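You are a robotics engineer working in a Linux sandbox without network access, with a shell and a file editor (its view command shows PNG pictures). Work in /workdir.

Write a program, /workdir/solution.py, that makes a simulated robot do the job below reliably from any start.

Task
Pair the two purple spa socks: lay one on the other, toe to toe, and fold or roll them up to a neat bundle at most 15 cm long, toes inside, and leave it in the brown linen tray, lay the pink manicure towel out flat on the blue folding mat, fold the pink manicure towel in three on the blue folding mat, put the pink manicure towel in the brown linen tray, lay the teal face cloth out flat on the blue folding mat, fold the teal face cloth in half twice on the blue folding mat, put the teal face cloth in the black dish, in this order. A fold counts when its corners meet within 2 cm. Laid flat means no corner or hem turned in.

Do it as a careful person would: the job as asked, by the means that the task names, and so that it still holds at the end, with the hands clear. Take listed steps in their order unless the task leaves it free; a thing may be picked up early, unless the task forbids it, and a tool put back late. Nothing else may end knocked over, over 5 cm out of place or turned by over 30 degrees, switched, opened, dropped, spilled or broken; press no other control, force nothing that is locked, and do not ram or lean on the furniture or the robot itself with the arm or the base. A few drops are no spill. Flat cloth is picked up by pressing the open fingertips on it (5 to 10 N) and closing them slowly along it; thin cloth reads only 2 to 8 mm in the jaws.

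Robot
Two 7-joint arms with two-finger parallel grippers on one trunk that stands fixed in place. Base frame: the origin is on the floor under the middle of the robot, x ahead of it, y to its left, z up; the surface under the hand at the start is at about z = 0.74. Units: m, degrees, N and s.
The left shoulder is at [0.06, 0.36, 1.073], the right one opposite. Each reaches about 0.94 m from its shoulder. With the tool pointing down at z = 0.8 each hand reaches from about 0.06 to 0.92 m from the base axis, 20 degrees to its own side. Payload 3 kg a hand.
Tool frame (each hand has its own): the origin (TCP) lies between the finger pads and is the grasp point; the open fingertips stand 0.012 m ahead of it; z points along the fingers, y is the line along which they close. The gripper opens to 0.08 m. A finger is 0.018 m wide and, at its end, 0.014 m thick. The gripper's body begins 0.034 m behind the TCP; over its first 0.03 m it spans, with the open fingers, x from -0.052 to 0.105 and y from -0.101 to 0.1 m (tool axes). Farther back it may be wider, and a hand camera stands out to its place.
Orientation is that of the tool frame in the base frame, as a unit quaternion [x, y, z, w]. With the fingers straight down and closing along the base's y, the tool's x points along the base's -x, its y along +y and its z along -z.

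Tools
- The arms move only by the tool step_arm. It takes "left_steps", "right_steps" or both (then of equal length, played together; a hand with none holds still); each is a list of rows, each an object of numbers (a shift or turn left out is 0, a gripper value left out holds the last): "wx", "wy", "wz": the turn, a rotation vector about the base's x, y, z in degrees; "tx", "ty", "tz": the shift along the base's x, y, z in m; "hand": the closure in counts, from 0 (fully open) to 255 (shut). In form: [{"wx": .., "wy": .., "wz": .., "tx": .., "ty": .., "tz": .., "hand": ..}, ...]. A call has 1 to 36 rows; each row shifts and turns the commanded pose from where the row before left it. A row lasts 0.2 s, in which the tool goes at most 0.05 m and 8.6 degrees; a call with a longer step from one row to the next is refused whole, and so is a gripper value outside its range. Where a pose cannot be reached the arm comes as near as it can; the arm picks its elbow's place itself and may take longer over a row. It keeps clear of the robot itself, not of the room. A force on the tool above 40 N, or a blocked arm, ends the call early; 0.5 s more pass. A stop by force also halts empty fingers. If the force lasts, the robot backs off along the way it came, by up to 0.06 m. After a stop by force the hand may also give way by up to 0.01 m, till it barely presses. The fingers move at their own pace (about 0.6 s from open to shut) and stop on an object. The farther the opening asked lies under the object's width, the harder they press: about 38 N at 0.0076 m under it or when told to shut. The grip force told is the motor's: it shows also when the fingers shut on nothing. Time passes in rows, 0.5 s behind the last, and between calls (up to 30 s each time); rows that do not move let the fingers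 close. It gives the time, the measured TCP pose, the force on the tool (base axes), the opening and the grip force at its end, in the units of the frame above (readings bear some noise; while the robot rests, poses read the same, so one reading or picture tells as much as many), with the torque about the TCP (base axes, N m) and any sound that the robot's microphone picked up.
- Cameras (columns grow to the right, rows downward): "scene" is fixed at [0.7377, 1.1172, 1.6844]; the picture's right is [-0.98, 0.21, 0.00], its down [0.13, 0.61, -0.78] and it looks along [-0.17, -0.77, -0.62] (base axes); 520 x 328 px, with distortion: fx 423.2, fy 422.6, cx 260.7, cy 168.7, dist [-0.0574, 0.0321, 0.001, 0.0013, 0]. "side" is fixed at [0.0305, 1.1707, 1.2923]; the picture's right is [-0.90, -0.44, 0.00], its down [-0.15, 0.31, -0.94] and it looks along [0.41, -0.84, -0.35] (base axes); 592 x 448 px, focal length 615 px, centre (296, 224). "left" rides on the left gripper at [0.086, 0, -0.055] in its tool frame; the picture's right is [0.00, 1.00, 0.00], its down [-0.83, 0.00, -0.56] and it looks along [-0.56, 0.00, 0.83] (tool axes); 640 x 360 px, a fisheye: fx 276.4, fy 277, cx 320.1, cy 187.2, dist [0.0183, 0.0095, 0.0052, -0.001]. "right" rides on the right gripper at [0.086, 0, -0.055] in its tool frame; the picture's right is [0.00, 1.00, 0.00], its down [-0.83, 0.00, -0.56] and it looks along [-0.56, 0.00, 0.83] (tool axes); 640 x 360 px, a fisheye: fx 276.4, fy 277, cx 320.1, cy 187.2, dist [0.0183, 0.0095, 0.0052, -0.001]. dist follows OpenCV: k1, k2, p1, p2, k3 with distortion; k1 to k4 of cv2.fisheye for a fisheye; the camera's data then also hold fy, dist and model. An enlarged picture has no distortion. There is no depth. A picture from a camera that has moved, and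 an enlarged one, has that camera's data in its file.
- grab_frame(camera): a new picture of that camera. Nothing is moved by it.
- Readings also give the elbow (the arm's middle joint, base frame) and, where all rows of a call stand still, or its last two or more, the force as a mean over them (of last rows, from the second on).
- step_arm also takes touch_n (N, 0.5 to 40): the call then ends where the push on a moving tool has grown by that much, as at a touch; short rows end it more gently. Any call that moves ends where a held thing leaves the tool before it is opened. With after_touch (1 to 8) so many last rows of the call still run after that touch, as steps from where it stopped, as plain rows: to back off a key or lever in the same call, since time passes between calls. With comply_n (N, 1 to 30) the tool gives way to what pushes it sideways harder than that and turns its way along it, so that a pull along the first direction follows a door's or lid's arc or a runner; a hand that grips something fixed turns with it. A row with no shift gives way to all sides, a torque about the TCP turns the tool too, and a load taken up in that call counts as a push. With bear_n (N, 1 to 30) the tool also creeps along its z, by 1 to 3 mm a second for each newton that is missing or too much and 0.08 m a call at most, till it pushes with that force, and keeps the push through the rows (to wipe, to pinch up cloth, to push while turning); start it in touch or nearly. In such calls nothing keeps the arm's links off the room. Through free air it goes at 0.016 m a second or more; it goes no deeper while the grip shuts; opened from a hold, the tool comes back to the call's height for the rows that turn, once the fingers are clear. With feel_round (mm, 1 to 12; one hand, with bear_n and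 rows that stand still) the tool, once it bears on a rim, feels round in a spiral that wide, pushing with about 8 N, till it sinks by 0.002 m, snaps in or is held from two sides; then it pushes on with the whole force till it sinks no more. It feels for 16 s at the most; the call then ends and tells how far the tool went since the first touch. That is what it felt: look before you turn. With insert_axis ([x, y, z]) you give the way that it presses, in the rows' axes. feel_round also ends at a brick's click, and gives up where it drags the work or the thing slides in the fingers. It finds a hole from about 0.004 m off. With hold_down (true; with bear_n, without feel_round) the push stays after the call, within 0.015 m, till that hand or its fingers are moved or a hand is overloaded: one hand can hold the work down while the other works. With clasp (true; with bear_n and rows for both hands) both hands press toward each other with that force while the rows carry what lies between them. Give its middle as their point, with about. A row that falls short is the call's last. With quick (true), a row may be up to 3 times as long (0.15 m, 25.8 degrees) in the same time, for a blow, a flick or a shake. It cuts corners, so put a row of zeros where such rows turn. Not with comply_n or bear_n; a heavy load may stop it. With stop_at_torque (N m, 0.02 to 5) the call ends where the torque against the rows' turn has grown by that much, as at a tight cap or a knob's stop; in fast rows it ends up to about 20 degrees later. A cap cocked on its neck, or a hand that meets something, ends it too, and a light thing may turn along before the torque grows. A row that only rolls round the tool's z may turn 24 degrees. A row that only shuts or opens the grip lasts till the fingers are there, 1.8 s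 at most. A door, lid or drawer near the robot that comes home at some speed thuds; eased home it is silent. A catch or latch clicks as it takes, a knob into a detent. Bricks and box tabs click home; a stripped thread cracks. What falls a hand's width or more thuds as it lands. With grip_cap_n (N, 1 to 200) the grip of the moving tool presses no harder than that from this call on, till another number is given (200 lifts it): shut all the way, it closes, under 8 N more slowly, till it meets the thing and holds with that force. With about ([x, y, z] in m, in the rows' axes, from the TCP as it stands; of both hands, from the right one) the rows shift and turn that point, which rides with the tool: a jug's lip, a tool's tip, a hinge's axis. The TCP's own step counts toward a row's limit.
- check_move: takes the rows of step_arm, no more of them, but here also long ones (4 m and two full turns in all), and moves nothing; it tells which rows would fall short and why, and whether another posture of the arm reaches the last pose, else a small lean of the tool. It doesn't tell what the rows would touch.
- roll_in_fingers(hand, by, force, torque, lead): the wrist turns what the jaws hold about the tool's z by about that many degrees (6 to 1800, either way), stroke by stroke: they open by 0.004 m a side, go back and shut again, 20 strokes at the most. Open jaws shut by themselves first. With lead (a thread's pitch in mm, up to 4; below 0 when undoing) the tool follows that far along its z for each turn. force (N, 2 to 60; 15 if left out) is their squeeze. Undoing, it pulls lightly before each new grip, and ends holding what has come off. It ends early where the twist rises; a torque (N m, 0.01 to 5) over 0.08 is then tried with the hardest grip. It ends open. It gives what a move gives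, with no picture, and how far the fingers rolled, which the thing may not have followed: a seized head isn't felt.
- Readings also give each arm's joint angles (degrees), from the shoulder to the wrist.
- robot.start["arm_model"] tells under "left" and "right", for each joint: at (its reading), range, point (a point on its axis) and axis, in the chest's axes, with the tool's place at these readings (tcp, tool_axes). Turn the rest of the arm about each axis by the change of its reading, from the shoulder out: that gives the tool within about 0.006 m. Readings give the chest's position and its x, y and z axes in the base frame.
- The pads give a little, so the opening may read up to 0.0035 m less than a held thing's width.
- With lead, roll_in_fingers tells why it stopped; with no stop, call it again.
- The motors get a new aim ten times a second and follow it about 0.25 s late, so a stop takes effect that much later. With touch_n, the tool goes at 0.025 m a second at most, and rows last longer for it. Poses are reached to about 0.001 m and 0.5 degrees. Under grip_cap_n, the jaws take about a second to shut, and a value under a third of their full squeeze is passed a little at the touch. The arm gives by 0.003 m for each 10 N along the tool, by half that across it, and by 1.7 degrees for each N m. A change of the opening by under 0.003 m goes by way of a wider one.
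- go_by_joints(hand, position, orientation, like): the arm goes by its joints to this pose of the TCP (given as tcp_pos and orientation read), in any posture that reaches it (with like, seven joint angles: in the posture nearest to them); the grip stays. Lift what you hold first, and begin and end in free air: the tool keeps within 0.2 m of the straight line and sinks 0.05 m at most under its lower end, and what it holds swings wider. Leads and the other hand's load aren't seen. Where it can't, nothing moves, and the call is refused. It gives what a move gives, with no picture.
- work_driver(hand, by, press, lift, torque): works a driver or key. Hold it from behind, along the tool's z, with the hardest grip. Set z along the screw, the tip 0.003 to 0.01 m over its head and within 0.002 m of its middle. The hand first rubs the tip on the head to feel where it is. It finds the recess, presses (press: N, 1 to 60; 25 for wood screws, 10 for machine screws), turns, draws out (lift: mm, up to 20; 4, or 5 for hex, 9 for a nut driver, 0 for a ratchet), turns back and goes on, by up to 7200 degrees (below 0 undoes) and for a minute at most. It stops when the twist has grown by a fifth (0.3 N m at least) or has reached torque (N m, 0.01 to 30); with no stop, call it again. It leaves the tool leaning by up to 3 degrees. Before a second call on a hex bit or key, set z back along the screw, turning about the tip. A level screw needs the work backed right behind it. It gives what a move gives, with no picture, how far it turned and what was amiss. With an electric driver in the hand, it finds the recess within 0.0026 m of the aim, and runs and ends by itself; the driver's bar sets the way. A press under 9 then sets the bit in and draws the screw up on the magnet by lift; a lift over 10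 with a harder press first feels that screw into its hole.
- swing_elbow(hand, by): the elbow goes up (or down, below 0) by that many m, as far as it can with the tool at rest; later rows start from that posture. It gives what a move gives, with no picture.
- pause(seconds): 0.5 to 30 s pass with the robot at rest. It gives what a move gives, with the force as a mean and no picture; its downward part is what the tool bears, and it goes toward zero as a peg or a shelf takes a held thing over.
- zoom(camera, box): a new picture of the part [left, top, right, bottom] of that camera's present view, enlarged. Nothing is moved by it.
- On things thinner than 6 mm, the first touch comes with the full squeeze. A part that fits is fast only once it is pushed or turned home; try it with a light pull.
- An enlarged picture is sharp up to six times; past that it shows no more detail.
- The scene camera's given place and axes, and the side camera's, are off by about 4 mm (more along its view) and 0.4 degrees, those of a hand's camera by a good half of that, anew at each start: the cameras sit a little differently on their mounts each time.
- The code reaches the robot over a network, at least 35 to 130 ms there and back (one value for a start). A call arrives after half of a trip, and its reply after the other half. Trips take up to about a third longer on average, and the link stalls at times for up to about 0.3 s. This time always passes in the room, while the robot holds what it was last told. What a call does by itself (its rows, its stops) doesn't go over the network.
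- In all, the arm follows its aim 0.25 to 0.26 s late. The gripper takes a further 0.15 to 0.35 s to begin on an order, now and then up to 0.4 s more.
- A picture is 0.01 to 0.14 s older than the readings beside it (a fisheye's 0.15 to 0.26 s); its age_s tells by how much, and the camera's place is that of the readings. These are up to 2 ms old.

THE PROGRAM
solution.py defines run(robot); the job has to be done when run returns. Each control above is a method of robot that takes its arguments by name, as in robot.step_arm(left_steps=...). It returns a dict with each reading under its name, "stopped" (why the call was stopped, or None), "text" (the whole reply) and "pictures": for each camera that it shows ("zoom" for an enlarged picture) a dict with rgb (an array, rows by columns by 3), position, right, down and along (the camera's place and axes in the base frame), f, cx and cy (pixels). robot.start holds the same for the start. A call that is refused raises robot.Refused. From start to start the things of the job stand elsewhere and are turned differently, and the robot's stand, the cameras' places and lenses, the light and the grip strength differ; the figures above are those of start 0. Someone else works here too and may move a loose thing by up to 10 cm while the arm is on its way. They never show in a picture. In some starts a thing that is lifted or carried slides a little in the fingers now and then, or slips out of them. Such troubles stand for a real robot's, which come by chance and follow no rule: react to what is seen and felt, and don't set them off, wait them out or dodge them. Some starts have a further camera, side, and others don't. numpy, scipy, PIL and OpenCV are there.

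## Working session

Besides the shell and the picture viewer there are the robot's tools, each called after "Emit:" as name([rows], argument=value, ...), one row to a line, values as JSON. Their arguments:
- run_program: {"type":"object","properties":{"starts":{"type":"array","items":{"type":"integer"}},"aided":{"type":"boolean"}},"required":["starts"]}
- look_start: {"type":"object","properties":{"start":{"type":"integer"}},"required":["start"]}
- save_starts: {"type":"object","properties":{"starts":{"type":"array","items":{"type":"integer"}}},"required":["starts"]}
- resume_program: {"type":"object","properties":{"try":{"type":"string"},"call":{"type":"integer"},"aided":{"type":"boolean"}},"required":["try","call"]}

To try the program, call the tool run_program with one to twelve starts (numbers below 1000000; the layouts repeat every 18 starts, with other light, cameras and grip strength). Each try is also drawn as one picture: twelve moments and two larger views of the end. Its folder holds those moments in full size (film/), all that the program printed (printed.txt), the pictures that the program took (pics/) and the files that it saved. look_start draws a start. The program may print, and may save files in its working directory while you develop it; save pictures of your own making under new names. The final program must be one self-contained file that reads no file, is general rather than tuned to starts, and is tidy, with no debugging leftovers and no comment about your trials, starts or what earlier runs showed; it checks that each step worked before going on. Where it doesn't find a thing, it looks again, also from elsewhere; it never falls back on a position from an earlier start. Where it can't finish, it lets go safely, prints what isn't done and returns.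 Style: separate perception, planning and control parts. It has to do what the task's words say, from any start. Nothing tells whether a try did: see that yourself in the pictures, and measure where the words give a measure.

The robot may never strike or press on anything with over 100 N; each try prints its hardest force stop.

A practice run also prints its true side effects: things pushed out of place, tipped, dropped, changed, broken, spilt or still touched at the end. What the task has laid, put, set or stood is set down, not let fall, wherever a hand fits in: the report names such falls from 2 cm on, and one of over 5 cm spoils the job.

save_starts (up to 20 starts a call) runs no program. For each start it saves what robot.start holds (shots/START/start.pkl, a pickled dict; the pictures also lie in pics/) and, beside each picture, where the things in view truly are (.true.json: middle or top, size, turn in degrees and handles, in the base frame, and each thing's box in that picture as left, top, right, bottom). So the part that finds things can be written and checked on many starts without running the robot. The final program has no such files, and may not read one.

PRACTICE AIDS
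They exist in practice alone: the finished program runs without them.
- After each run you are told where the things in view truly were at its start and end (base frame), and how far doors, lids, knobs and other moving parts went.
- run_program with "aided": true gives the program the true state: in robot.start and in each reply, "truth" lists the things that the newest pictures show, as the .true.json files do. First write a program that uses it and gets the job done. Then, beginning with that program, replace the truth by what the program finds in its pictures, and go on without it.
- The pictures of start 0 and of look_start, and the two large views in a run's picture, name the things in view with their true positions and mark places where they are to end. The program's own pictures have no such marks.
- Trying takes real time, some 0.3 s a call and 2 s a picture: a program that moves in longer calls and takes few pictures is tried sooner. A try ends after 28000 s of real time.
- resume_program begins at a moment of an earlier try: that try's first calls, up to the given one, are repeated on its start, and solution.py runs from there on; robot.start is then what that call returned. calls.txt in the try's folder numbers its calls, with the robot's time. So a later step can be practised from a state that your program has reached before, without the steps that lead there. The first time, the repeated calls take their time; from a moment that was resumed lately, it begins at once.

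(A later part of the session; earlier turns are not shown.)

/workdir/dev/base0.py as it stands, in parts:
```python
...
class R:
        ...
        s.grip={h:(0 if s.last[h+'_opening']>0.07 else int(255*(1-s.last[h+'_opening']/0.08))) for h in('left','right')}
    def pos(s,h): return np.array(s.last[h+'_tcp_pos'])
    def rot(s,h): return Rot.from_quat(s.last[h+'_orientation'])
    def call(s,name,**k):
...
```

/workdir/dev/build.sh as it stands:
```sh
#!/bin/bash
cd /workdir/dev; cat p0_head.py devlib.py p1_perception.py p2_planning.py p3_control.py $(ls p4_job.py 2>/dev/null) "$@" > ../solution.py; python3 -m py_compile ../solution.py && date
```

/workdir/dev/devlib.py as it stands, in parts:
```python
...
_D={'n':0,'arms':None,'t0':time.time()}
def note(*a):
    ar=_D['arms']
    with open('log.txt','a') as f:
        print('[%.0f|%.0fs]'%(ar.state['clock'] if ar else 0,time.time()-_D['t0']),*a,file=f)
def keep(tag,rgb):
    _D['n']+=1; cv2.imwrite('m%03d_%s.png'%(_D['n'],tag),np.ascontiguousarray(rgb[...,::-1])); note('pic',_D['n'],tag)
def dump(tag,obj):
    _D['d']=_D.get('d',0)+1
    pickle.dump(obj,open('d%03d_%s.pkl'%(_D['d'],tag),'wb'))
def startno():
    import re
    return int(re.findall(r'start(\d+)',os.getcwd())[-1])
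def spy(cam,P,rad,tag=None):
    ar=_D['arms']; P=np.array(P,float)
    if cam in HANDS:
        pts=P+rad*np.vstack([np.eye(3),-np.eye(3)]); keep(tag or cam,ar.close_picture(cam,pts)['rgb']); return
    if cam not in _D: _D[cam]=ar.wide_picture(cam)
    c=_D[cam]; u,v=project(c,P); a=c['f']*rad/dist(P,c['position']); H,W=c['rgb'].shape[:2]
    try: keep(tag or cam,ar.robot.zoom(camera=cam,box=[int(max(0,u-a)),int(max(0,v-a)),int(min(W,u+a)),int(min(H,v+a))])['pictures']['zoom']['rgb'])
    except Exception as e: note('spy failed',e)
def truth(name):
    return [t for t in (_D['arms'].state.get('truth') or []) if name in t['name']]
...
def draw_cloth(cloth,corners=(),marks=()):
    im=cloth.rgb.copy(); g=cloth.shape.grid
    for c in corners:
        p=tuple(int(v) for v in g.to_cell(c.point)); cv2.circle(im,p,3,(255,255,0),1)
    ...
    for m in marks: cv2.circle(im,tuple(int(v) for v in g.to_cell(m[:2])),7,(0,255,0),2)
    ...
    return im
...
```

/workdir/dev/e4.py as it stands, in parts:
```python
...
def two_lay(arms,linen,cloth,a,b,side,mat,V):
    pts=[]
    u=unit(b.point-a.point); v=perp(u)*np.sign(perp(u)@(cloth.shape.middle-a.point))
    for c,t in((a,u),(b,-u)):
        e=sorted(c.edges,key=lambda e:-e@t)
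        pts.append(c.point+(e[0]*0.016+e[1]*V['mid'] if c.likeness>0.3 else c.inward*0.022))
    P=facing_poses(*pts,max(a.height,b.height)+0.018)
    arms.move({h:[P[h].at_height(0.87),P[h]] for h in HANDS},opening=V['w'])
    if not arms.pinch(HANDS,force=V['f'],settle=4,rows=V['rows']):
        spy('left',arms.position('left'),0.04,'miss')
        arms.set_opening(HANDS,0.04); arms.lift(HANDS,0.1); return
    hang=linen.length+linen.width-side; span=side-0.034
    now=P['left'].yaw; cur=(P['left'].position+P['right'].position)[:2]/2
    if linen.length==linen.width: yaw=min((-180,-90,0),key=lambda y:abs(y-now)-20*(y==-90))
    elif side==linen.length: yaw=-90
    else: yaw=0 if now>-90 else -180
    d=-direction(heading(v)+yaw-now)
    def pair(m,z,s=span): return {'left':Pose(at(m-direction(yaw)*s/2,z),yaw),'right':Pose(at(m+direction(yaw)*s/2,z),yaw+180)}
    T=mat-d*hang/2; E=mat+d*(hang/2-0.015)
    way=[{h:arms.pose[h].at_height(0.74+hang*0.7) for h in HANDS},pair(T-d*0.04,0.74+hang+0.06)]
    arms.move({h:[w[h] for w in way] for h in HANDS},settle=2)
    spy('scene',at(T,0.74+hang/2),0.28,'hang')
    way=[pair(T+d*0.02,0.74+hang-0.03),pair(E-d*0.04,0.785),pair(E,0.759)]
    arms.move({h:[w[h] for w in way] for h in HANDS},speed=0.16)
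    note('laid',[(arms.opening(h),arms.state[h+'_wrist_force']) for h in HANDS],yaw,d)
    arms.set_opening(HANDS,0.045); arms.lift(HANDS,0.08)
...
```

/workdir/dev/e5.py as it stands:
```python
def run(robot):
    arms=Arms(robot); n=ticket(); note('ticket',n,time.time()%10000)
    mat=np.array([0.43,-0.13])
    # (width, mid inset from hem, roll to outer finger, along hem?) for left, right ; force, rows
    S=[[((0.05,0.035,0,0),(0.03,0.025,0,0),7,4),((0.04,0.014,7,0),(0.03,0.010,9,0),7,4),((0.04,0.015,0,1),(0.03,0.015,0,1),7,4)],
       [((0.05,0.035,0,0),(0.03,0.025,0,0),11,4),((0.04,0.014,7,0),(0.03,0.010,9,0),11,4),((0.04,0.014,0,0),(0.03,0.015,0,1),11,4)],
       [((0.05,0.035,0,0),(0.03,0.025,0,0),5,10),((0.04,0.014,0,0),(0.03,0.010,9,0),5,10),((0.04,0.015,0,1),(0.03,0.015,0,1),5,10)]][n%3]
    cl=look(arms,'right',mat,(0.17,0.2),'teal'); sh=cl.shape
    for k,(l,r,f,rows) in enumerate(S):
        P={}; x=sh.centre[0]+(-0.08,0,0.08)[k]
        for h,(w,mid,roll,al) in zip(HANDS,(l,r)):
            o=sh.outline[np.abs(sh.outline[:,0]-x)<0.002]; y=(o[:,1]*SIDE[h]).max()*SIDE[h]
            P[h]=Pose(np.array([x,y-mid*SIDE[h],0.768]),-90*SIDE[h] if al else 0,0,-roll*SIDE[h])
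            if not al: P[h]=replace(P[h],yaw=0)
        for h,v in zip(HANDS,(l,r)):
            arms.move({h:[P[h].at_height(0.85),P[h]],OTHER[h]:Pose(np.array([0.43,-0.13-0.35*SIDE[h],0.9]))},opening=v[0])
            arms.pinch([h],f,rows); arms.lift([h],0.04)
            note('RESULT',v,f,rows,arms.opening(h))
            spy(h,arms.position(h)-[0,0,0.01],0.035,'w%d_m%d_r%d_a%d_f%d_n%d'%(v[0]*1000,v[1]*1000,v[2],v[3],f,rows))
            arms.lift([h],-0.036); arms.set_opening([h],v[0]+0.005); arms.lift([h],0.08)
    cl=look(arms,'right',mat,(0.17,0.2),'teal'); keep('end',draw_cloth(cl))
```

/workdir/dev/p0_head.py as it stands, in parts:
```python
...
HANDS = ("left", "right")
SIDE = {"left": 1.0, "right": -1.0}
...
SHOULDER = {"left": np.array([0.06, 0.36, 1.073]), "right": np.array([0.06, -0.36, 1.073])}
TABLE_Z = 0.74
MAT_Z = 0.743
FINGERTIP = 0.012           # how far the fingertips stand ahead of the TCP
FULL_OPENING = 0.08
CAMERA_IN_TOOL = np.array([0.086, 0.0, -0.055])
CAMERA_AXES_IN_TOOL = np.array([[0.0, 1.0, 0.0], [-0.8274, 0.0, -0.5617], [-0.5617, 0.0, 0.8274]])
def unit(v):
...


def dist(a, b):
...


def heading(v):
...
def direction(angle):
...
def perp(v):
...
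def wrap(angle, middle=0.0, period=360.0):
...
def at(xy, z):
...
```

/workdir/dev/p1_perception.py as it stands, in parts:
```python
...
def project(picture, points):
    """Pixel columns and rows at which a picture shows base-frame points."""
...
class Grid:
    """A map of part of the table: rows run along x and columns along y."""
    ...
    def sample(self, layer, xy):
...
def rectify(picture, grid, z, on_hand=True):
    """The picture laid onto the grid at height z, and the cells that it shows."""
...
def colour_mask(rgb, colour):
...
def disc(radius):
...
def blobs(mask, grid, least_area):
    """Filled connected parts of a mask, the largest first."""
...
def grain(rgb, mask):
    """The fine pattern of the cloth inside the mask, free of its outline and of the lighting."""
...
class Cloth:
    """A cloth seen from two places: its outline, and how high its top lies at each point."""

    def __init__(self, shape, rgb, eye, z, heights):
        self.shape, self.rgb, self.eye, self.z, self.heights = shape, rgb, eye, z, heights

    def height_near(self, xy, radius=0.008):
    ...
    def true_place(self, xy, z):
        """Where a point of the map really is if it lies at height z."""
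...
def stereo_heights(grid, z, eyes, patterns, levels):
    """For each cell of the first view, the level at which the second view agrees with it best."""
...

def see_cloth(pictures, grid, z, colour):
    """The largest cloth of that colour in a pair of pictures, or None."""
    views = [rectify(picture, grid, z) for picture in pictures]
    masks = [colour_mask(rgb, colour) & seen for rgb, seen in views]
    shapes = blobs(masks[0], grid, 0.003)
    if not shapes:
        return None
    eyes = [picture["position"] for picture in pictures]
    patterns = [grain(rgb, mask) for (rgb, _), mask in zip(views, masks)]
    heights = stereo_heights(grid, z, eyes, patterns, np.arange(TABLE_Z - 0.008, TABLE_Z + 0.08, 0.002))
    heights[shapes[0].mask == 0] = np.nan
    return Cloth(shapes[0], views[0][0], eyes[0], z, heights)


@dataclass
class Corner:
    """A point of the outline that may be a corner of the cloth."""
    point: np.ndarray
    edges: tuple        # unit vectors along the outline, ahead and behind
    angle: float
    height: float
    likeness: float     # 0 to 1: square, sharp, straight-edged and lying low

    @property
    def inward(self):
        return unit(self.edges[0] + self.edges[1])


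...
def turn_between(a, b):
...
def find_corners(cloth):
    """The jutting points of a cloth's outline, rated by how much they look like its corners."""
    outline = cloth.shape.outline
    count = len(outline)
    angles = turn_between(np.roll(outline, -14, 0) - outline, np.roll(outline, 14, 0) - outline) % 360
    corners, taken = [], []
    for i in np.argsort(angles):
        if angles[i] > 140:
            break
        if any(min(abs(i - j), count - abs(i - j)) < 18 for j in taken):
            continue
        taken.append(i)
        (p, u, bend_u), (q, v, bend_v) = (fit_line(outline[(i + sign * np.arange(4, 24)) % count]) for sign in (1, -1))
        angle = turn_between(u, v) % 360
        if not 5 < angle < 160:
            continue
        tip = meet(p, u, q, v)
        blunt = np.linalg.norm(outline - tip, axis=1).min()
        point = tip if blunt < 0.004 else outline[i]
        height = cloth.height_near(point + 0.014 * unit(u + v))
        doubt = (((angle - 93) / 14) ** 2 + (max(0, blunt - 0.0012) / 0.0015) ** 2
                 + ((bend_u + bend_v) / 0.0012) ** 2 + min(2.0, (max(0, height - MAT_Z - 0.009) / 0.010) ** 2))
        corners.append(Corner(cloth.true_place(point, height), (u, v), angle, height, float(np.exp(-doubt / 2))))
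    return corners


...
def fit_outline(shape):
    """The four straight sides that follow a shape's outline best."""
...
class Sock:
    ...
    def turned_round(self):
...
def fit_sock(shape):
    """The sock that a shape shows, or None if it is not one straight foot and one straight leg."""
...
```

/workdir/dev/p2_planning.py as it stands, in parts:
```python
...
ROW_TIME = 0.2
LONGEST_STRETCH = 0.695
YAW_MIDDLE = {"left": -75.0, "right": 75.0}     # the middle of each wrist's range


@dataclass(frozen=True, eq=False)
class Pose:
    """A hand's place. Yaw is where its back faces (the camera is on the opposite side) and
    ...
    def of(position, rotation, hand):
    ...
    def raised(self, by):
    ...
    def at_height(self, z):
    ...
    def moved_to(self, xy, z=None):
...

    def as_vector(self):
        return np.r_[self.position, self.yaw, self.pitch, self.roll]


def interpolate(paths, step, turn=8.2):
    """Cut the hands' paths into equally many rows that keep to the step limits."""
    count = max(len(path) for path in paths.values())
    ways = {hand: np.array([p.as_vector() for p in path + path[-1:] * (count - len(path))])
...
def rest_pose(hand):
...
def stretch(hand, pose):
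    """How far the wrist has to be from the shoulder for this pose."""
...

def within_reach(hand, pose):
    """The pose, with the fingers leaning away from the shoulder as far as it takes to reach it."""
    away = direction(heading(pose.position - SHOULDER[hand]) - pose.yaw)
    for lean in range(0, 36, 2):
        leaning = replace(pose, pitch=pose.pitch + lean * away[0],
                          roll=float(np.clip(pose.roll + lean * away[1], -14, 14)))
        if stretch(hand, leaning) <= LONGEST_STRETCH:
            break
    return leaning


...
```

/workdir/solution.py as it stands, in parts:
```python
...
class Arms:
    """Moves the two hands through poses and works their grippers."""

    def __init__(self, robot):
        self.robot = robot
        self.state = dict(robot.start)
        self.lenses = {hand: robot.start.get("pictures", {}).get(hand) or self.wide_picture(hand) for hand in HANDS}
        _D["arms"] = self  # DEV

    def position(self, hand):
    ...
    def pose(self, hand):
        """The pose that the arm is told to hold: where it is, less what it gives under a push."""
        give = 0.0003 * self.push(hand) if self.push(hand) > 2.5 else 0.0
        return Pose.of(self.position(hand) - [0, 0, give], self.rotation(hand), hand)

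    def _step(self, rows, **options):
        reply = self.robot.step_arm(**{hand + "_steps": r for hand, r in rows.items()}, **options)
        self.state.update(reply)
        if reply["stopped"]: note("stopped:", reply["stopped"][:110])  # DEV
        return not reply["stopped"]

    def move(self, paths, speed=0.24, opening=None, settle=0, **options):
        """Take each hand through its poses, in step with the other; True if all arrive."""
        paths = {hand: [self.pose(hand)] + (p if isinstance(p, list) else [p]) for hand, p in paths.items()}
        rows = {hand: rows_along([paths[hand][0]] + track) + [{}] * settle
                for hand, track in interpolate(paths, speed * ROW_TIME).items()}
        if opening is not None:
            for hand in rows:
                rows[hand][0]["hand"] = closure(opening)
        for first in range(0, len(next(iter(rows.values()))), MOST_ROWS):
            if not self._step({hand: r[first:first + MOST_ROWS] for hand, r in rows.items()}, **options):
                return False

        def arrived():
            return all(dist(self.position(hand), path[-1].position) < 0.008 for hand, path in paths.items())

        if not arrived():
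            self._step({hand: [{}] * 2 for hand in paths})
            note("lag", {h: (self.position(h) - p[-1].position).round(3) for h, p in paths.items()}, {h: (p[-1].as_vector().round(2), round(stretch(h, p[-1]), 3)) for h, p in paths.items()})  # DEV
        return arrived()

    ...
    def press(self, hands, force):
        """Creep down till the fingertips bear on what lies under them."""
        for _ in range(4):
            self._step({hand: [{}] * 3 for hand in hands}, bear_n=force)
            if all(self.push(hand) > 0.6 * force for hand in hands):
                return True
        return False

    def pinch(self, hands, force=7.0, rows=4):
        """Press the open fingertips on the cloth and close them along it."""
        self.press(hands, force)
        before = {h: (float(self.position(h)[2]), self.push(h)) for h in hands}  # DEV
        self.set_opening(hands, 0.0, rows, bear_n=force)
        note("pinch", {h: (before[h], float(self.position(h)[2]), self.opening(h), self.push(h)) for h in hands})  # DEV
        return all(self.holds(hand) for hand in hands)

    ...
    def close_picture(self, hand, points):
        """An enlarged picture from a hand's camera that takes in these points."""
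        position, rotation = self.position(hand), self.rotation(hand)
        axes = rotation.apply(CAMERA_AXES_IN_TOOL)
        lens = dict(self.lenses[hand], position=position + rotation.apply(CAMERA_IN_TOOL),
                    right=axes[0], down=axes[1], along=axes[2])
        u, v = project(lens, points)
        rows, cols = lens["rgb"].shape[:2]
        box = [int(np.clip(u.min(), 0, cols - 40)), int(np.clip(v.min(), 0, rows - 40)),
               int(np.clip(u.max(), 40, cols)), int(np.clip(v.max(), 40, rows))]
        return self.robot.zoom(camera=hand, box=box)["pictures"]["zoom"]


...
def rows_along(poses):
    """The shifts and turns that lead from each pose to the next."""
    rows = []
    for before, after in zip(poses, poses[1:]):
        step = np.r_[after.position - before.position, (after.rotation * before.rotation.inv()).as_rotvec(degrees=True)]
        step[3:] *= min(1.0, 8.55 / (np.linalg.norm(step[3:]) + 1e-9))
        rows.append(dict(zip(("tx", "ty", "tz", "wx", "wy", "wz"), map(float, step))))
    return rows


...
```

```bash
cd /workdir/dev; python3 - <<'E'
s=open('p2_planning.py').read()
i=s.index('def within_reach'); 
head=s[:i]
head=head.replace('''    def as_vector(self):
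        return np.r_[self.position, self.yaw, self.pitch, self.roll]
''','''    def as_vector(self):
        return np.r_[self.position, self.yaw, self.pitch, self.roll]

    def towards(self, other, share):
        v = self.as_vector() + share * (other.as_vector() - self.as_vector())
        return Pose(v[:3], *v[3:])
''')
tail='''def within_reach(hand, pose, most_roll=14.0):
    """The pose, with the fingers leaning away from the shoulder as far as it takes to reach it."""
    away = direction(heading(pose.position - SHOULDER[hand]) - pose.yaw)
    most_roll = max(most_roll, abs(pose.roll)) if pose.position[2] < TRAVEL_Z else 30.0
    for lean in range(0, 36, 2):
        leaning = replace(pose, pitch=pose.pitch + lean * away[0],
                          roll=float(np.clip(pose.roll + lean * away[1], -most_roll, most_roll)))
        if stretch(hand, leaning) <= LONGEST_STRETCH:
            break
    return leaning


def view_poses(hand, target, height, baseline=0.10):
    """Two poses side by side from which a hand's camera looks down on a place past its fingers."""
    for back in np.arange(0, 0.5, 0.02):
        tilted = Pose(np.zeros(3), 0.0, np.degrees(np.arctan2(back, height)) - 22)
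        camera = at(target - np.array([back, 0]), TABLE_Z + height) - tilted.rotation.apply(CAMERA_IN_TOOL)
        poses = [replace(tilted, position=camera + [0, y * SIDE[hand], 0]) for y in (baseline, 0)]
        if all(stretch(hand, pose) <= LONGEST_STRETCH for pose in poses):
            break
    return poses


def nearer_hand(xy):
    return "left" if xy[1] > 0 else "right"


def yaw_for_closing(hand, closing, near=None):
    """The yaw nearest the wrist's middle, or a given yaw, at which the jaws close along a direction."""
    return wrap(heading(closing) + 90, 0.5 * YAW_MIDDLE[hand] if near is None else near, 180)


@dataclass(frozen=True)
class Grip:
    """Where to pinch. The jaws close along outward, which points away from the body of the cloth;
    with scoop they lean so that the outer finger stands lower, beside the cloth's edge."""
    point: np.ndarray
    outward: np.ndarray
    height: float
    opening: float
    scoop: float = 0.0

    def pose(self, hand, yaw, pitch=0.0):
        roll = -self.scoop * np.sign(perp(direction(yaw)) @ self.outward)
        return within_reach(hand, Pose(at(self.point, self.height + FINGERTIP + 0.008), yaw, pitch, roll), 5.0)


def pleat_grip(cloth, corner, closing, opening=0.03):
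    """The place nearest a corner at which both fingertips stand on the cloth."""
    steps = np.arange(-0.06, 0.061, 0.002)
    offsets = np.array(np.meshgrid(steps, steps)).reshape(2, -1).T
    points = corner.on_map + offsets[np.argsort(np.linalg.norm(offsets, axis=1))]
    on_cloth = sum(cloth.shape.grid.sample(cloth.shape.mask, points + closing * a * (opening / 2 + 0.009)
                                           + perp(closing) * b * 0.008) for a in (-1, 1) for b in (-1, 1))
    point = points[np.argmax(on_cloth)]
    height = max(cloth.height_near(point + closing * a * (opening / 2 + 0.007)) for a in (-1, 0, 1))
    height = max(height, MAT_Z + LAYER)
    return Grip(cloth.true_place(point, height), closing, height, opening)


def trail(end, way, hang, surface, drag=0.02):
    """Places of a hand that lays a hanging cloth down so that it trails behind, moving that way."""
    return [at(end - way * (hang + drag + 0.02), surface + hang + 0.04),
            at(end - way * (hang + drag - 0.035), surface + hang - 0.03),
            at(end - way * (0.02 + drag), surface + 0.04),
            at(end, surface + FINGERTIP + 0.009)]


def fold_arc(start, end):
    """Poses that carry an edge up and over, low enough not to drag the part that stays."""
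    width = dist(start.position, end.position)
    return [start.towards(end, share).raised(rise * width)
            for share, rise in ((0.06, 0.09), (0.25, 0.23), (0.5, 0.33), (0.75, 0.25), (0.94, 0.09), (1.0, 0.0))]


def outward_lean(yaw, span):
    """How far two hands that stand back to back must lean apart to keep the arms clear."""
    return max(22 * min(1.0, abs(yaw + 90) / 60), float(np.interp(span, [0.03, 0.08, 0.14], [35, 20, 0])))


def hand_pair(middle, span, yaw, lean):
    """Both hands back to back; yaw is the heading from the left hand to the right one."""
    half = at(direction(yaw), 0) * span / 2
    return {"left": within_reach("left", Pose(middle - half, yaw, lean)),
            "right": within_reach("right", Pose(middle + half, yaw + 180, lean))}


def pair_options(first, second):
    """The ways to share two grips between the hands, as grips and poses, the easier way first."""
    options = []
    for left, right in ((first, second), (second, first)):
        yaw = wrap(heading(right.point - left.point), -90)
        if abs(yaw + 90) < 128:
            lean = outward_lean(yaw, dist(left.point, right.point))
            poses = {"left": left.pose("left", yaw, lean), "right": right.pose("right", yaw + 180, lean)}
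            effort = max(abs(stretch(hand, Pose(p.position, p.yaw, lean)) - 0.45) for hand, p in poses.items())
            options.append((effort + abs(yaw + 90) / 300, {"left": left, "right": right}, poses))
    return [option[1:] for option in sorted(options, key=lambda option: option[0])]


def by_hand(stages):
    """A list of poses for both hands as a path for each."""
    return {hand: [stage[hand] for stage in stages] for hand in stages[0]}


@dataclass(frozen=True)
class Linen:
    name: str
    colour: str
    length: float
    width: float

    @property
    def diagonal(self):
        return float(np.hypot(self.length, self.width))


TOWEL = Linen("pink manicure towel", "pink", 0.36, 0.24)
FACE_CLOTH = Linen("teal face cloth", "teal", 0.25, 0.25)


def rate_hems(corners, linen):
    """Pairs of corners with the chance that they lie on one hem, the best first."""
    rated = []
    for i, a in enumerate(corners):
        for b in corners[:i]:
            span = b.point - a.point
            length = np.linalg.norm(span)
            if not 0.13 < length < linen.length + 0.02:
                continue
            aim_a, aim_b = (np.exp(-(min(abs(turn_between(edge, towards)) for edge in corner.edges) / 16) ** 2)
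                            for corner, towards in ((a, span), (b, -span)))
            both = a.likeness * b.likeness * (0.4 + 0.3 * aim_a + 0.3 * aim_b)
            one = max(a.likeness * aim_a, b.likeness * aim_b) * min(1.0, length / linen.width) ** 2
            rated.append((both + 0.22 * one, a, b))
    return sorted(rated, key=lambda hem: -hem[0])


'''
head=head.replace('LONGEST_STRETCH = 0.695\n','LONGEST_STRETCH = 0.695\nTRAVEL_Z = 0.87             # the hands pass over everything on the table at this height\nLAYER = 0.0035              # one thickness of cloth\n')
open('p2_planning.py','w').write(head+tail)

s=open('p1_perception.py').read()
s=s.replace('''    point: np.ndarray
    edges: tuple ''','''    point: np.ndarray
    on_map: np.ndarray
    edges: tuple ''').replace("Corner(cloth.true_place(point, height), (u, v)","Corner(cloth.true_place(point, height), point, (u, v)")
a=s.index('def see_cloth'); b=s.index('@dataclass\nclass Corner')
s=s[:a]+'''def see_cloths(pictures, grid, z, colour):
    """The cloths of that colour, the largest first; with two pictures they have their heights."""
    views = [rectify(picture, grid, z) for picture in pictures]
    masks = [colour_mask(rgb, colour) & seen for rgb, seen in views]
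    eyes = [picture["position"] for picture in pictures]
    heights = np.full(grid.shape, np.nan)
    if len(pictures) > 1 and masks[0].any():
        patterns = [grain(rgb, mask) for (rgb, _), mask in zip(views, masks)]
        heights = stereo_heights(grid, z, eyes, patterns, np.arange(TABLE_Z - 0.008, TABLE_Z + 0.08, 0.002))
    inside = cv2.erode(views[0][1].astype(np.uint8), disc(3), borderValue=0)
    return [Cloth(shape, views[0][0], eyes[0], z, np.where(shape.mask, heights, np.nan), not (shape.mask > inside).any())
            for shape in blobs(masks[0], grid, 0.002)]


'''+s[b:]
s=s.replace('''    def __init__(self, shape, rgb, eye, z, heights):
        self.shape, self.rgb, self.eye, self.z, self.heights = shape, rgb, eye, z, heights
''','''    def __init__(self, shape, rgb, eye, z, heights, whole):
        self.shape, self.rgb, self.eye, self.z, self.heights, self.whole = shape, rgb, eye, z, heights, whole
''')
open('p1_perception.py','w').write(s)
E
cat > p3_control.py <<'E'
# ======================================================================== control

MOST_ROWS = 36


class Arms:
    """Moves the two hands through poses and works their grippers."""

    def __init__(self, robot):
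        self.robot = robot
        self.state = dict(robot.start)
        self.lenses = {hand: robot.start.get("pictures", {}).get(hand) or self.wide_picture(hand) for hand in HANDS}
        _D["arms"] = self  # DEV

    def position(self, hand):
        return np.array(self.state[hand + "_tcp_pos"], float)

    def rotation(self, hand):
        return Rotation.from_quat(self.state[hand + "_orientation"])

    def opening(self, hand):
        return self.state[hand + "_opening"]

    def push(self, hand):
        return self.state[hand + "_wrist_force"][2]

    def holds(self, hand):
        return 0.0009 < self.opening(hand) < 0.05

    def pose(self, hand):
        """The pose that the arm is told to hold: where it is, less what it gives under a push."""
        give = 0.0003 * self.push(hand) if self.push(hand) > 2.5 else 0.0
        return Pose.of(self.position(hand) - [0, 0, give], self.rotation(hand), hand)

    def _step(self, rows, **options):
        reply = self.robot.step_arm(**{hand + "_steps": r for hand, r in rows.items()}, **options)
        self.state.update(reply)
        if reply["stopped"]: note("stopped:", reply["stopped"][:130])  # DEV
        return not reply["stopped"]

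    def _from_here(self, paths):
        return {hand: [self.pose(hand)] + (path if isinstance(path, list) else [path]) for hand, path in paths.items()}

    def can_follow(self, paths):
        """Whether the arms would get through these poses."""
        paths = self._from_here(paths)
        rows = {hand + "_steps": rows_along([paths[hand][0]] + track, 180)
                for hand, track in interpolate(paths, 0.12, 30).items()}
        try:
            reply = self.robot.check_move(**rows)
        except self.robot.Refused as e:
            note("check refused", e)  # DEV
            return False
        note("check", reply["text"][:200])  # DEV
        return not any("would fall short" in key for key in reply)

    def move(self, paths, speed=0.24, opening=None, settle=0, **options):
        """Take each hand through its poses, in step with the other; True if all arrive."""
        paths = self._from_here(paths)
        rows = {hand: rows_along([paths[hand][0]] + track) + [{}] * settle
                for hand, track in interpolate(paths, speed * ROW_TIME).items()}
        for hand, width in (opening or {}).items():
            rows[hand][0]["hand"] = closure(width)
        for first in range(0, len(next(iter(rows.values()))), MOST_ROWS):
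            if not self._step({hand: r[first:first + MOST_ROWS] for hand, r in rows.items()}, **options):
                return False

        def arrived():
            return all(dist(self.position(hand), path[-1].position) < 0.008 for hand, path in paths.items())

        if not arrived():
            self._step({hand: [{}] * 2 for hand in paths})
            note("lag", {h: (self.position(h) - p[-1].position).round(3) for h, p in paths.items()}, {h: (p[-1].as_vector().round(2), round(stretch(h, p[-1]), 3)) for h, p in paths.items()})  # DEV
        return arrived()

    def route(self, poses):
        """Paths over the things on the table to these poses; a hand with none goes to rest."""
        paths = {}
        for hand in HANDS:
            here, there = self.pose(hand), poses.get(hand) or rest_pose(hand)
            paths[hand] = [within_reach(hand, pose.at_height(max(pose.position[2], TRAVEL_Z))) for pose in (here, there)]
            paths[hand].append(there)
        return paths

    def travel(self, poses, opening=None, settle=0):
        return self.move(self.route(poses), opening=opening, settle=settle)

    def lift(self, hands, by, **options):
        return self.move({hand: self.pose(hand).raised(by) for hand in hands}, **options)

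    def set_opening(self, hands, opening, rows=1, shift=(0.0, 0.0), **options):
        along = {"tx": float(shift[0]) / rows, "ty": float(shift[1]) / rows}
        self._step({hand: [dict(along, hand=closure(o)) for o in np.linspace(self.opening(hand), opening, rows + 1)[1:]]
                    for hand in hands}, **options)

    def press(self, hands, force):
        """Creep down till the fingertips bear on what lies under them."""
        for _ in range(5):
            self._step({hand: [{}] * 3 for hand in hands}, bear_n=force)
            if all(self.push(hand) > 0.6 * force for hand in hands):
                return True
        return False

    def pinch(self, hands, force=7.0, rows=4):
        """Press the open fingertips on the cloth and close them along it."""
        self.press(hands, force)
        before = {h: (round(float(self.position(h)[2]), 4), self.push(h)) for h in hands}  # DEV
        self.set_opening(hands, 0.0, rows, bear_n=force)
        note("pinch", {h: (before[h], round(float(self.position(h)[2]), 4), self.opening(h), self.push(h)) for h in hands})  # DEV
        return all(self.holds(hand) for hand in hands)

    def pull_taut(self, widest):
        """Draw the two hands apart till the cloth between them is taut; True if it came taut."""
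        apart = unit(self.position("left") - self.position("right"))
        count = int(np.clip((widest - self.span()) / 0.006, 1, MOST_ROWS - 1))
        rows = {hand: [dict(zip(("tx", "ty", "tz"), map(float, apart * step * SIDE[hand])))
                       for step in [0.003] * count + [-0.004]] for hand in HANDS}
        return not self._step(rows, touch_n=3.0, after_touch=1)

    def span(self):
        return dist(self.position("left"), self.position("right"))

    def wide_picture(self, camera):
        return self.robot.grab_frame(camera=camera)["pictures"][camera]

    def close_picture(self, hand, points):
        """An enlarged picture from a hand's camera that takes in these points."""
        position, rotation = self.position(hand), self.rotation(hand)
        axes = rotation.apply(CAMERA_AXES_IN_TOOL)
        lens = dict(self.lenses[hand], position=position + rotation.apply(CAMERA_IN_TOOL),
                    right=axes[0], down=axes[1], along=axes[2])
        u, v = project(lens, points)
        rows, cols = lens["rgb"].shape[:2]
        box = [int(np.clip(u.min(), 0, cols - 40)), int(np.clip(v.min(), 0, rows - 40)),
               int(np.clip(u.max(), 40, cols)), int(np.clip(v.max(), 40, rows))]
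        return self.robot.zoom(camera=hand, box=box)["pictures"]["zoom"]

    def look(self, colour, middle, half, stereo=True, z=MAT_Z + 0.004):
        """Look down on a part of the table, from two places if heights are wanted."""
        hand = nearer_hand(middle + [0, 0.08 if colour != "teal" else 0])
        grid = Grid(middle, np.array(half), 0.001)
        border = grid.points(z)[::20, ::20].reshape(-1, 3)
        poses = view_poses(hand, middle, float(np.clip(max(half[0] / 0.46, half[1] / 0.7), 0.28, 0.5)))
        pictures = []
        for pose in poses if stereo else poses[1:]:
            self.travel({hand: pose}, opening={hand: FULL_OPENING}, settle=3)
            pictures.insert(0, self.close_picture(hand, border))
        dump(colour, (pictures, middle, half, z))  # DEV
        return see_cloths(pictures, grid, z, colour)


def closure(opening):
    return int(round(255 * np.clip(1 - opening / FULL_OPENING, 0, 1)))


def rows_along(poses, most_turn=8.55):
    """The shifts and turns that lead from each pose to the next."""
    rows = []
    for before, after in zip(poses, poses[1:]):
        step = np.r_[after.position - before.position, (after.rotation * before.rotation.inv()).as_rotvec(degrees=True)]
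        step[3:] *= min(1.0, most_turn / (np.linalg.norm(step[3:]) + 1e-9))
        rows.append(dict(zip(("tx", "ty", "tz", "wx", "wy", "wz"), map(float, step))))
    return rows


E
cat > e7.py <<'E'
X,Y=np.array([1.,0]),np.array([0.,1])
def take(arms,grips,poses,tag=None,force=7.0):
    hands=list(poses)
    if not arms.travel({h:p.raised(0.06) for h,p in poses.items()},opening={h:g.opening for h,g in grips.items()},settle=2 if tag else 0): return False
    if tag: dump('hover_'+tag,arms.wide_picture(hands[0]))
    if not arms.move(poses): return False
    if arms.pinch(hands,force): return True
    let_go(arms,hands); return False
def let_go(arms,hands,w=0.035):
    arms.set_opening(hands,w,2); arms.lift(hands,0.06)
def smooth_off(arms,hands,way,w=0.04):
    arms.press(hands,3.0); arms.set_opening(hands,w,4,shift=way*(w/2-0.004),bear_n=3.0); arms.lift(hands,0.06)
def survey(arms):
    pics=[]
    for x in (0.45,0.75):
        arms.travel({h:view_poses(h,np.array([x,0.3*SIDE[h]]),0.48)[1] for h in HANDS},opening={h:0.08 for h in HANDS},settle=3)
        pics+=[arms.wide_picture(h) for h in HANDS]
    dump('survey',pics)
# ---------------- socks
def lay_sock(arms,sock,toe_grip,foot,way,drag,surface,V):
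    g=Grip(sock.toe-sock.foot*0.04,sock.foot,TABLE_Z+0.003,0.036); hand='left'
    turn=turn_between(sock.foot,foot)
    yaw=yaw_for_closing(hand,g.outward,-50-turn/2); P=g.pose(hand,yaw)
    if not take(arms,{hand:g},{hand:P},'sock'): return False
    hang=(g.point-sock.cuff)@unit(g.point-sock.shape.middle)
    path=[Pose(p,yaw+turn) for p in trail(toe_grip,way,hang,surface,drag)]
    up=P.towards(path[0],0.5).moved_to(g.point+unit(sock.shape.middle-g.point)*0.12,0.98)
    arms.move({hand:[up,within_reach(hand,path[0])]},settle=2)
    spy('scene',at(path[0].position,0.95),0.26,'hang')
    arms.move({hand:[within_reach(hand,p) for p in path[1:]]},speed=0.15)
    note('held',arms.opening(hand))
    smooth_off(arms,[hand],foot,0.04); return True
def fold1(arms,hand,g,target,out2,top,V):
    yaw=yaw_for_closing(hand,g.outward); P=g.pose(hand,yaw)
    if not take(arms,{hand:g},{hand:P},'fold'): return False
    now=arms.pose(hand)
    E=Pose(at(target,top+FINGERTIP+0.004),yaw+turn_between(g.outward,-out2),0,-P.roll)
    arms.move({hand:fold_arc(now,E)},speed=0.12); note('folded',arms.opening(hand),arms.push(hand))
    spy('scene',E.position,0.13,'foldend')
    let_go(arms,[hand],0.03); return True
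def socks(arms,mat,tray,V):
    L=arms.look('purple',mat+[0.04,0.42],(0.22,0.2),False,0.742); S=sorted([fit_sock(c.shape) for c in L],key=lambda s:s.heel[1])
    s=S[0]; way=-Y; turn=turn_between(s.toe-s.foot*0.04-s.shape.middle,way); foot=direction(heading(s.foot)+turn)
    lay_sock(arms,s,mat+[-0.04,-0.14],foot,way,0.04,MAT_Z,V)
    c=arms.look('purple',mat,(0.16,0.25),False)[0]; keep('one',c.rgb); b=fit_sock(c.shape)
    if b.toe[1]>b.cuff[1]: b=b.turned_round(); note('toe confusion')
    note('base',b.toe,b.heel,b.cuff,c.shape.area)
    s=fit_sock(arms.look('purple',S[1].shape.centre,(0.22,0.14),False,0.742)[0].shape)
    gp=b.heel+b.foot*(dist(s.toe,s.heel)-0.04-0.012)
    lay_sock(arms,s,gp,b.foot,unit(gp-b.shape.middle),V['drag'],MAT_Z+0.002,V)
    c=arms.look('purple',mat,(0.16,0.25),True)[0]; keep('pair',draw_cloth(c)); p=fit_sock(c.shape); note('pair',c.shape.area,p and (p.toe,p.heel,p.cuff))
    if p is None: p=b
    if p.toe[1]>p.cuff[1]: p=p.turned_round()
    g=Grip(p.toe-p.foot*V['toe'][0],p.foot,MAT_Z+0.007,V['toe'][1],V['toe'][2])
    if not fold1(arms,'right',g,p.heel+p.leg*(dist(g.point,p.heel)-0.005),p.leg,MAT_Z+0.008,V): return
    c=arms.look('purple',c.shape.centre+[0,0.05],(0.14,0.18),True)[0]; keep('half',draw_cloth(c))
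    run=(c.shape.outline-p.heel)@p.leg; lo,hi=run.min(),run.max(); note('half',lo,hi)
    g=Grip(p.heel+p.leg*(hi-V['cuff'][0]),p.leg,MAT_Z+0.007,V['cuff'][1],V['cuff'][2]); g=replace(g,height=max(g.height,c.height_near(g.point)))
    tg=p.heel+p.leg*(lo+0.015+V['cuff'][0])
    if not fold1(arms,'right',g,tg,-p.leg,max(c.height_near(tg),MAT_Z+0.012)+0.004,V): return
    c=arms.look('purple',p.heel+p.leg*0.05,(0.13,0.13),True)[0]; keep('bundle',draw_cloth(c)); note('bundle',c.shape.length,c.shape.width,np.nanpercentile(c.heights,[10,50,95]))
    spy('scene',at(c.shape.centre,0.76),0.1,'bundle_s')
    run=(c.shape.outline-c.shape.middle)@p.leg; lo,hi=run.min(),run.max(); top=float(np.nanpercentile(c.heights,80))
    mid=c.true_place(c.shape.middle,top-0.01)
    k=V['carry']; hand='right'
    if k=='end': g=Grip(mid+p.leg*(lo+0.028),-p.leg,top,0.075,10)
    elif k=='across': g=Grip(mid+p.leg*(lo+0.05),perp(p.leg),top,0.08,0)
    else: g=Grip(mid,-p.leg,top,0.08,0)
    yaw=yaw_for_closing(hand,g.outward); P=g.pose(hand,yaw)
    if not take(arms,{hand:g},{hand:P},'carry'): return
    turn=turn_between(-p.leg,X); goal=tray+[0,-0.085]; off=(g.point-mid)@-p.leg
    hang=(hi-lo)/2+off
    path=[Pose(q,yaw+turn,0,P.roll) for q in trail(goal+X*off,X,hang,0.744,0.0)] if k=='end' else [Pose(at(goal+X*(off-0.015),0.82),yaw+turn),Pose(at(goal+X*off,0.768),yaw+turn)]
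    arms.move({hand:[arms.pose(hand).at_height(0.8+hang+0.02),path[0].at_height(0.8+hang+0.02)]},speed=0.15,settle=2)
    spy('scene',arms.position(hand)-[0,0,0.04],0.13,'carried'); dump('overtray',arms.wide_picture(hand)); note('carried',arms.opening(hand))
    arms.move({hand:path},speed=0.08); note('down',arms.push(hand))
    let_go(arms,[hand],0.07)
    c=arms.look('purple',tray,(0.17,0.18),True,0.755)[0]; keep('tray',draw_cloth(c)); note('intray',c.shape.length,c.shape.width)
# ---------------- linen
def unfurl(arms,linen,cloth,corner,mat):
    hand='left' if corner.point[1]>mat[1]-0.06 or (corner.point[0]<0.6 and corner.point[1]>-0.2) else 'right'; sg=SIDE[hand]
    g=pleat_grip(cloth,corner,-corner.inward,0.036); P=g.pose(hand,yaw_for_closing(hand,g.outward))
    if not take(arms,{hand:g},{hand:P}): return False
    hang=linen.diagonal-0.035; way=-sg*Y
    yaw=wrap(np.random.uniform(-70,70),P.yaw,180); yaw=wrap(yaw,YAW_MIDDLE[hand]*0.6,180) if abs(yaw-YAW_MIDDLE[hand])>110 else yaw
    path=[within_reach(hand,Pose(p,yaw)) for p in trail(mat+way*(min(hang/2,0.18)),way,hang,MAT_Z,0.03)]
    arms.move({hand:[within_reach(hand,P.at_height(1.02)),path[0]]},settle=1)
    arms.move({hand:path[1:]},speed=0.2); note('unfurled',arms.opening(hand),yaw)
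    let_go(arms,[hand]); return True
def spread(arms,linen,cloth,a,b,mat,V):
    u=unit(b.point-a.point); out=-perp(u)*np.sign(perp(u)@(cloth.shape.middle-a.point))
    G=[pleat_grip(cloth,c,out) for c in (a,b)]
    for grips,poses in pair_options(*G):
        r=arms.route({h:p.raised(0.06) for h,p in poses.items()})
        if arms.can_follow({h:r[h]+[poses[h]] for h in HANDS}): break
    else: note('no option'); return False
    if not take(arms,grips,poses): return False
    yaw0=poses['left'].yaw; span=arms.span(); lean=outward_lean(yaw0,span); cur=(poses['left'].position+poses['right'].position)[:2]/2
    side=np.sign(perp(direction(yaw0))@out)
    mid=at(cur+(mat-cur)*0.6,0.94)
    up=[{h:within_reach(h,arms.pose(h).raised(0.08)) for h in HANDS},hand_pair(mid,span-0.01,yaw0+np.clip(-90-yaw0,-30,30),lean)]
    ok=arms.move(by_hand(up))
    taut=arms.pull_taut(linen.length-0.01); span=arms.span(); note('taut',ok,taut,span,[(arms.opening(h),arms.state[h+'_wrist_force']) for h in HANDS])
    short=linen.length>linen.width and span<linen.width
    hang=(linen.length if short else linen.width)-0.035
    if linen.length==linen.width: yaws=sorted((-180,-90,0),key=lambda y:abs(y-yaw0)-50*(y==-90))
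    elif short: yaws=sorted((-180,0),key=lambda y:abs(y-yaw0))+[-90]
    else: yaws=[-90]
    for yaw in yaws:
        way=perp(direction(yaw))*side
        stages=[hand_pair(p,span-0.002,yaw,max(lean,outward_lean(yaw,span))) for p in trail(mat+way*(hang/2-0.02),way,hang,MAT_Z,0.03)]
        first=hand_pair(at(arms.position('left')+arms.position('right'),0)/2+[0,0,0.94],span-0.004,wrap(heading(arms.position('right')-arms.position('left')),-90),lean)
        y1=first['left'].yaw; m0=(first['left'].position+first['right'].position)/2; m1=(stages[0]['left'].position+stages[0]['right'].position)/2
        swing=[hand_pair(m0+(m1-m0)*s,span-0.006,y1+(yaw-y1)*s,max(lean,outward_lean(y1+(yaw-y1)*s,span))) for s in (0.2,0.4,0.6,0.8)]
        if arms.can_follow(by_hand(swing+stages)): break
    note('lay',yaw0,yaw,way,hang)
    arms.move(by_hand(swing+stages[:1]),settle=1)
    spy('scene',at(m1,0.74+hang/2+0.03),0.28,'hang')
    arms.move(by_hand(stages[1:]),speed=0.16); note('laid',[(arms.opening(h),arms.state[h+'_wrist_force']) for h in HANDS])
    smooth_off(arms,HANDS,way); return True
def watch(arms,colour,c,half):
    for _ in range(3):
        L=arms.look(colour,c,half)
        if L and L[0].whole: return L[0]
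        if L: c=L[0].shape.centre; note('cut off',c)
        half=(min(half[0]+0.03,0.23),half[1]+0.03)
    return L[0] if L else None
def flatten(arms,linen,mat,V,rounds=6):
    c=np.array(truth(linen.colour)[0]['centre'][:2]) if truth(linen.colour) else V['c'][linen.colour]; half=(0.16,0.18); heap=True
    for it in range(rounds+1):
        cl=watch(arms,linen.colour,c,half)
        if not heap and cl is None: return
        C=find_corners(cl); o=fit_outline(cl.shape); top=np.nanpercentile(cl.heights,[50,95,99.5])
        note('shape',o.sides,'stray %.4f area %.4f'%(o.stray,cl.shape.area),top)
        heap=cl.shape.centre[0]>mat[0]+0.17
        along=abs(cl.shape.axis[1])>0.95 or linen.length==linen.width
        if o.stray<0.008 and cl.shape.area>0.93*linen.length*linen.width and along and top[2]<0.765: keep('flat',draw_cloth(cl,C)); return cl,o
        if it==rounds: keep('end',draw_cloth(cl,C)); return
        H=[] if heap else sorted(rate_hems(C,linen),key=lambda h:-h[0]*np.random.uniform(0.8,1.2))
        if H and H[0][0]>0.15:
            keep('two%d'%(100*H[0][0]),draw_cloth(cl,C,[H[0][1].on_map,H[0][2].on_map])); ok=spread(arms,linen,cl,H[0][1],H[0][2],mat,V)
        else:
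            k=max(C,key=lambda t:t.likeness+0.2*(t.angle<110)+0.2*np.random.rand()-2*max(0,t.point[0]-0.76))
            keep('one',draw_cloth(cl,C,[k.on_map])); ok=unfurl(arms,linen,cl,k,mat)
        if ok or not heap: c,half=mat,(0.2,0.27)
def setup(robot):
    arms=Arms(robot); import json
    T=json.load(open('/workdir/shots/%d/pics/000_scene.true.json'%(startno()%18)))['things']
    f=lambda n:np.array([t.get('top',t.get('centre')) for t in T if n in t['name']][0][:2])
    yaw=lambda n:[t['yaw'] for t in T if n in t['name']][0]
    return arms,f('mat'),f('tray'),f('dish'),{'c':{'pink':f('pink'),'teal':f('teal')},'dishyaw':yaw('dish'),'trayyaw':yaw('tray')}
E
cat > r7.py <<'E'
def run(robot):
    arms,mat,tray,dish,V=setup(robot); s=startno(); survey(arms)
    try:
        if s<6:
            V.update(drag=(0.02,0.06)[s%2],toe=[(0.045,0.05,0),(0.025,0.06,4),(0.05,0.07,0)][s%3],cuff=[(0.014,0.04,7),(0.018,0.05,3)][s//3],carry=['end','across','along'][s%3]); note(V)
            socks(arms,mat,tray,V)
        else: flatten(arms,(TOWEL,FACE_CLOTH)[s%2],mat,V,5)
    except Exception: note(traceback.format_exc())
E
./build.sh e7.py r7.py
```

```text
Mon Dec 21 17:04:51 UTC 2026
```

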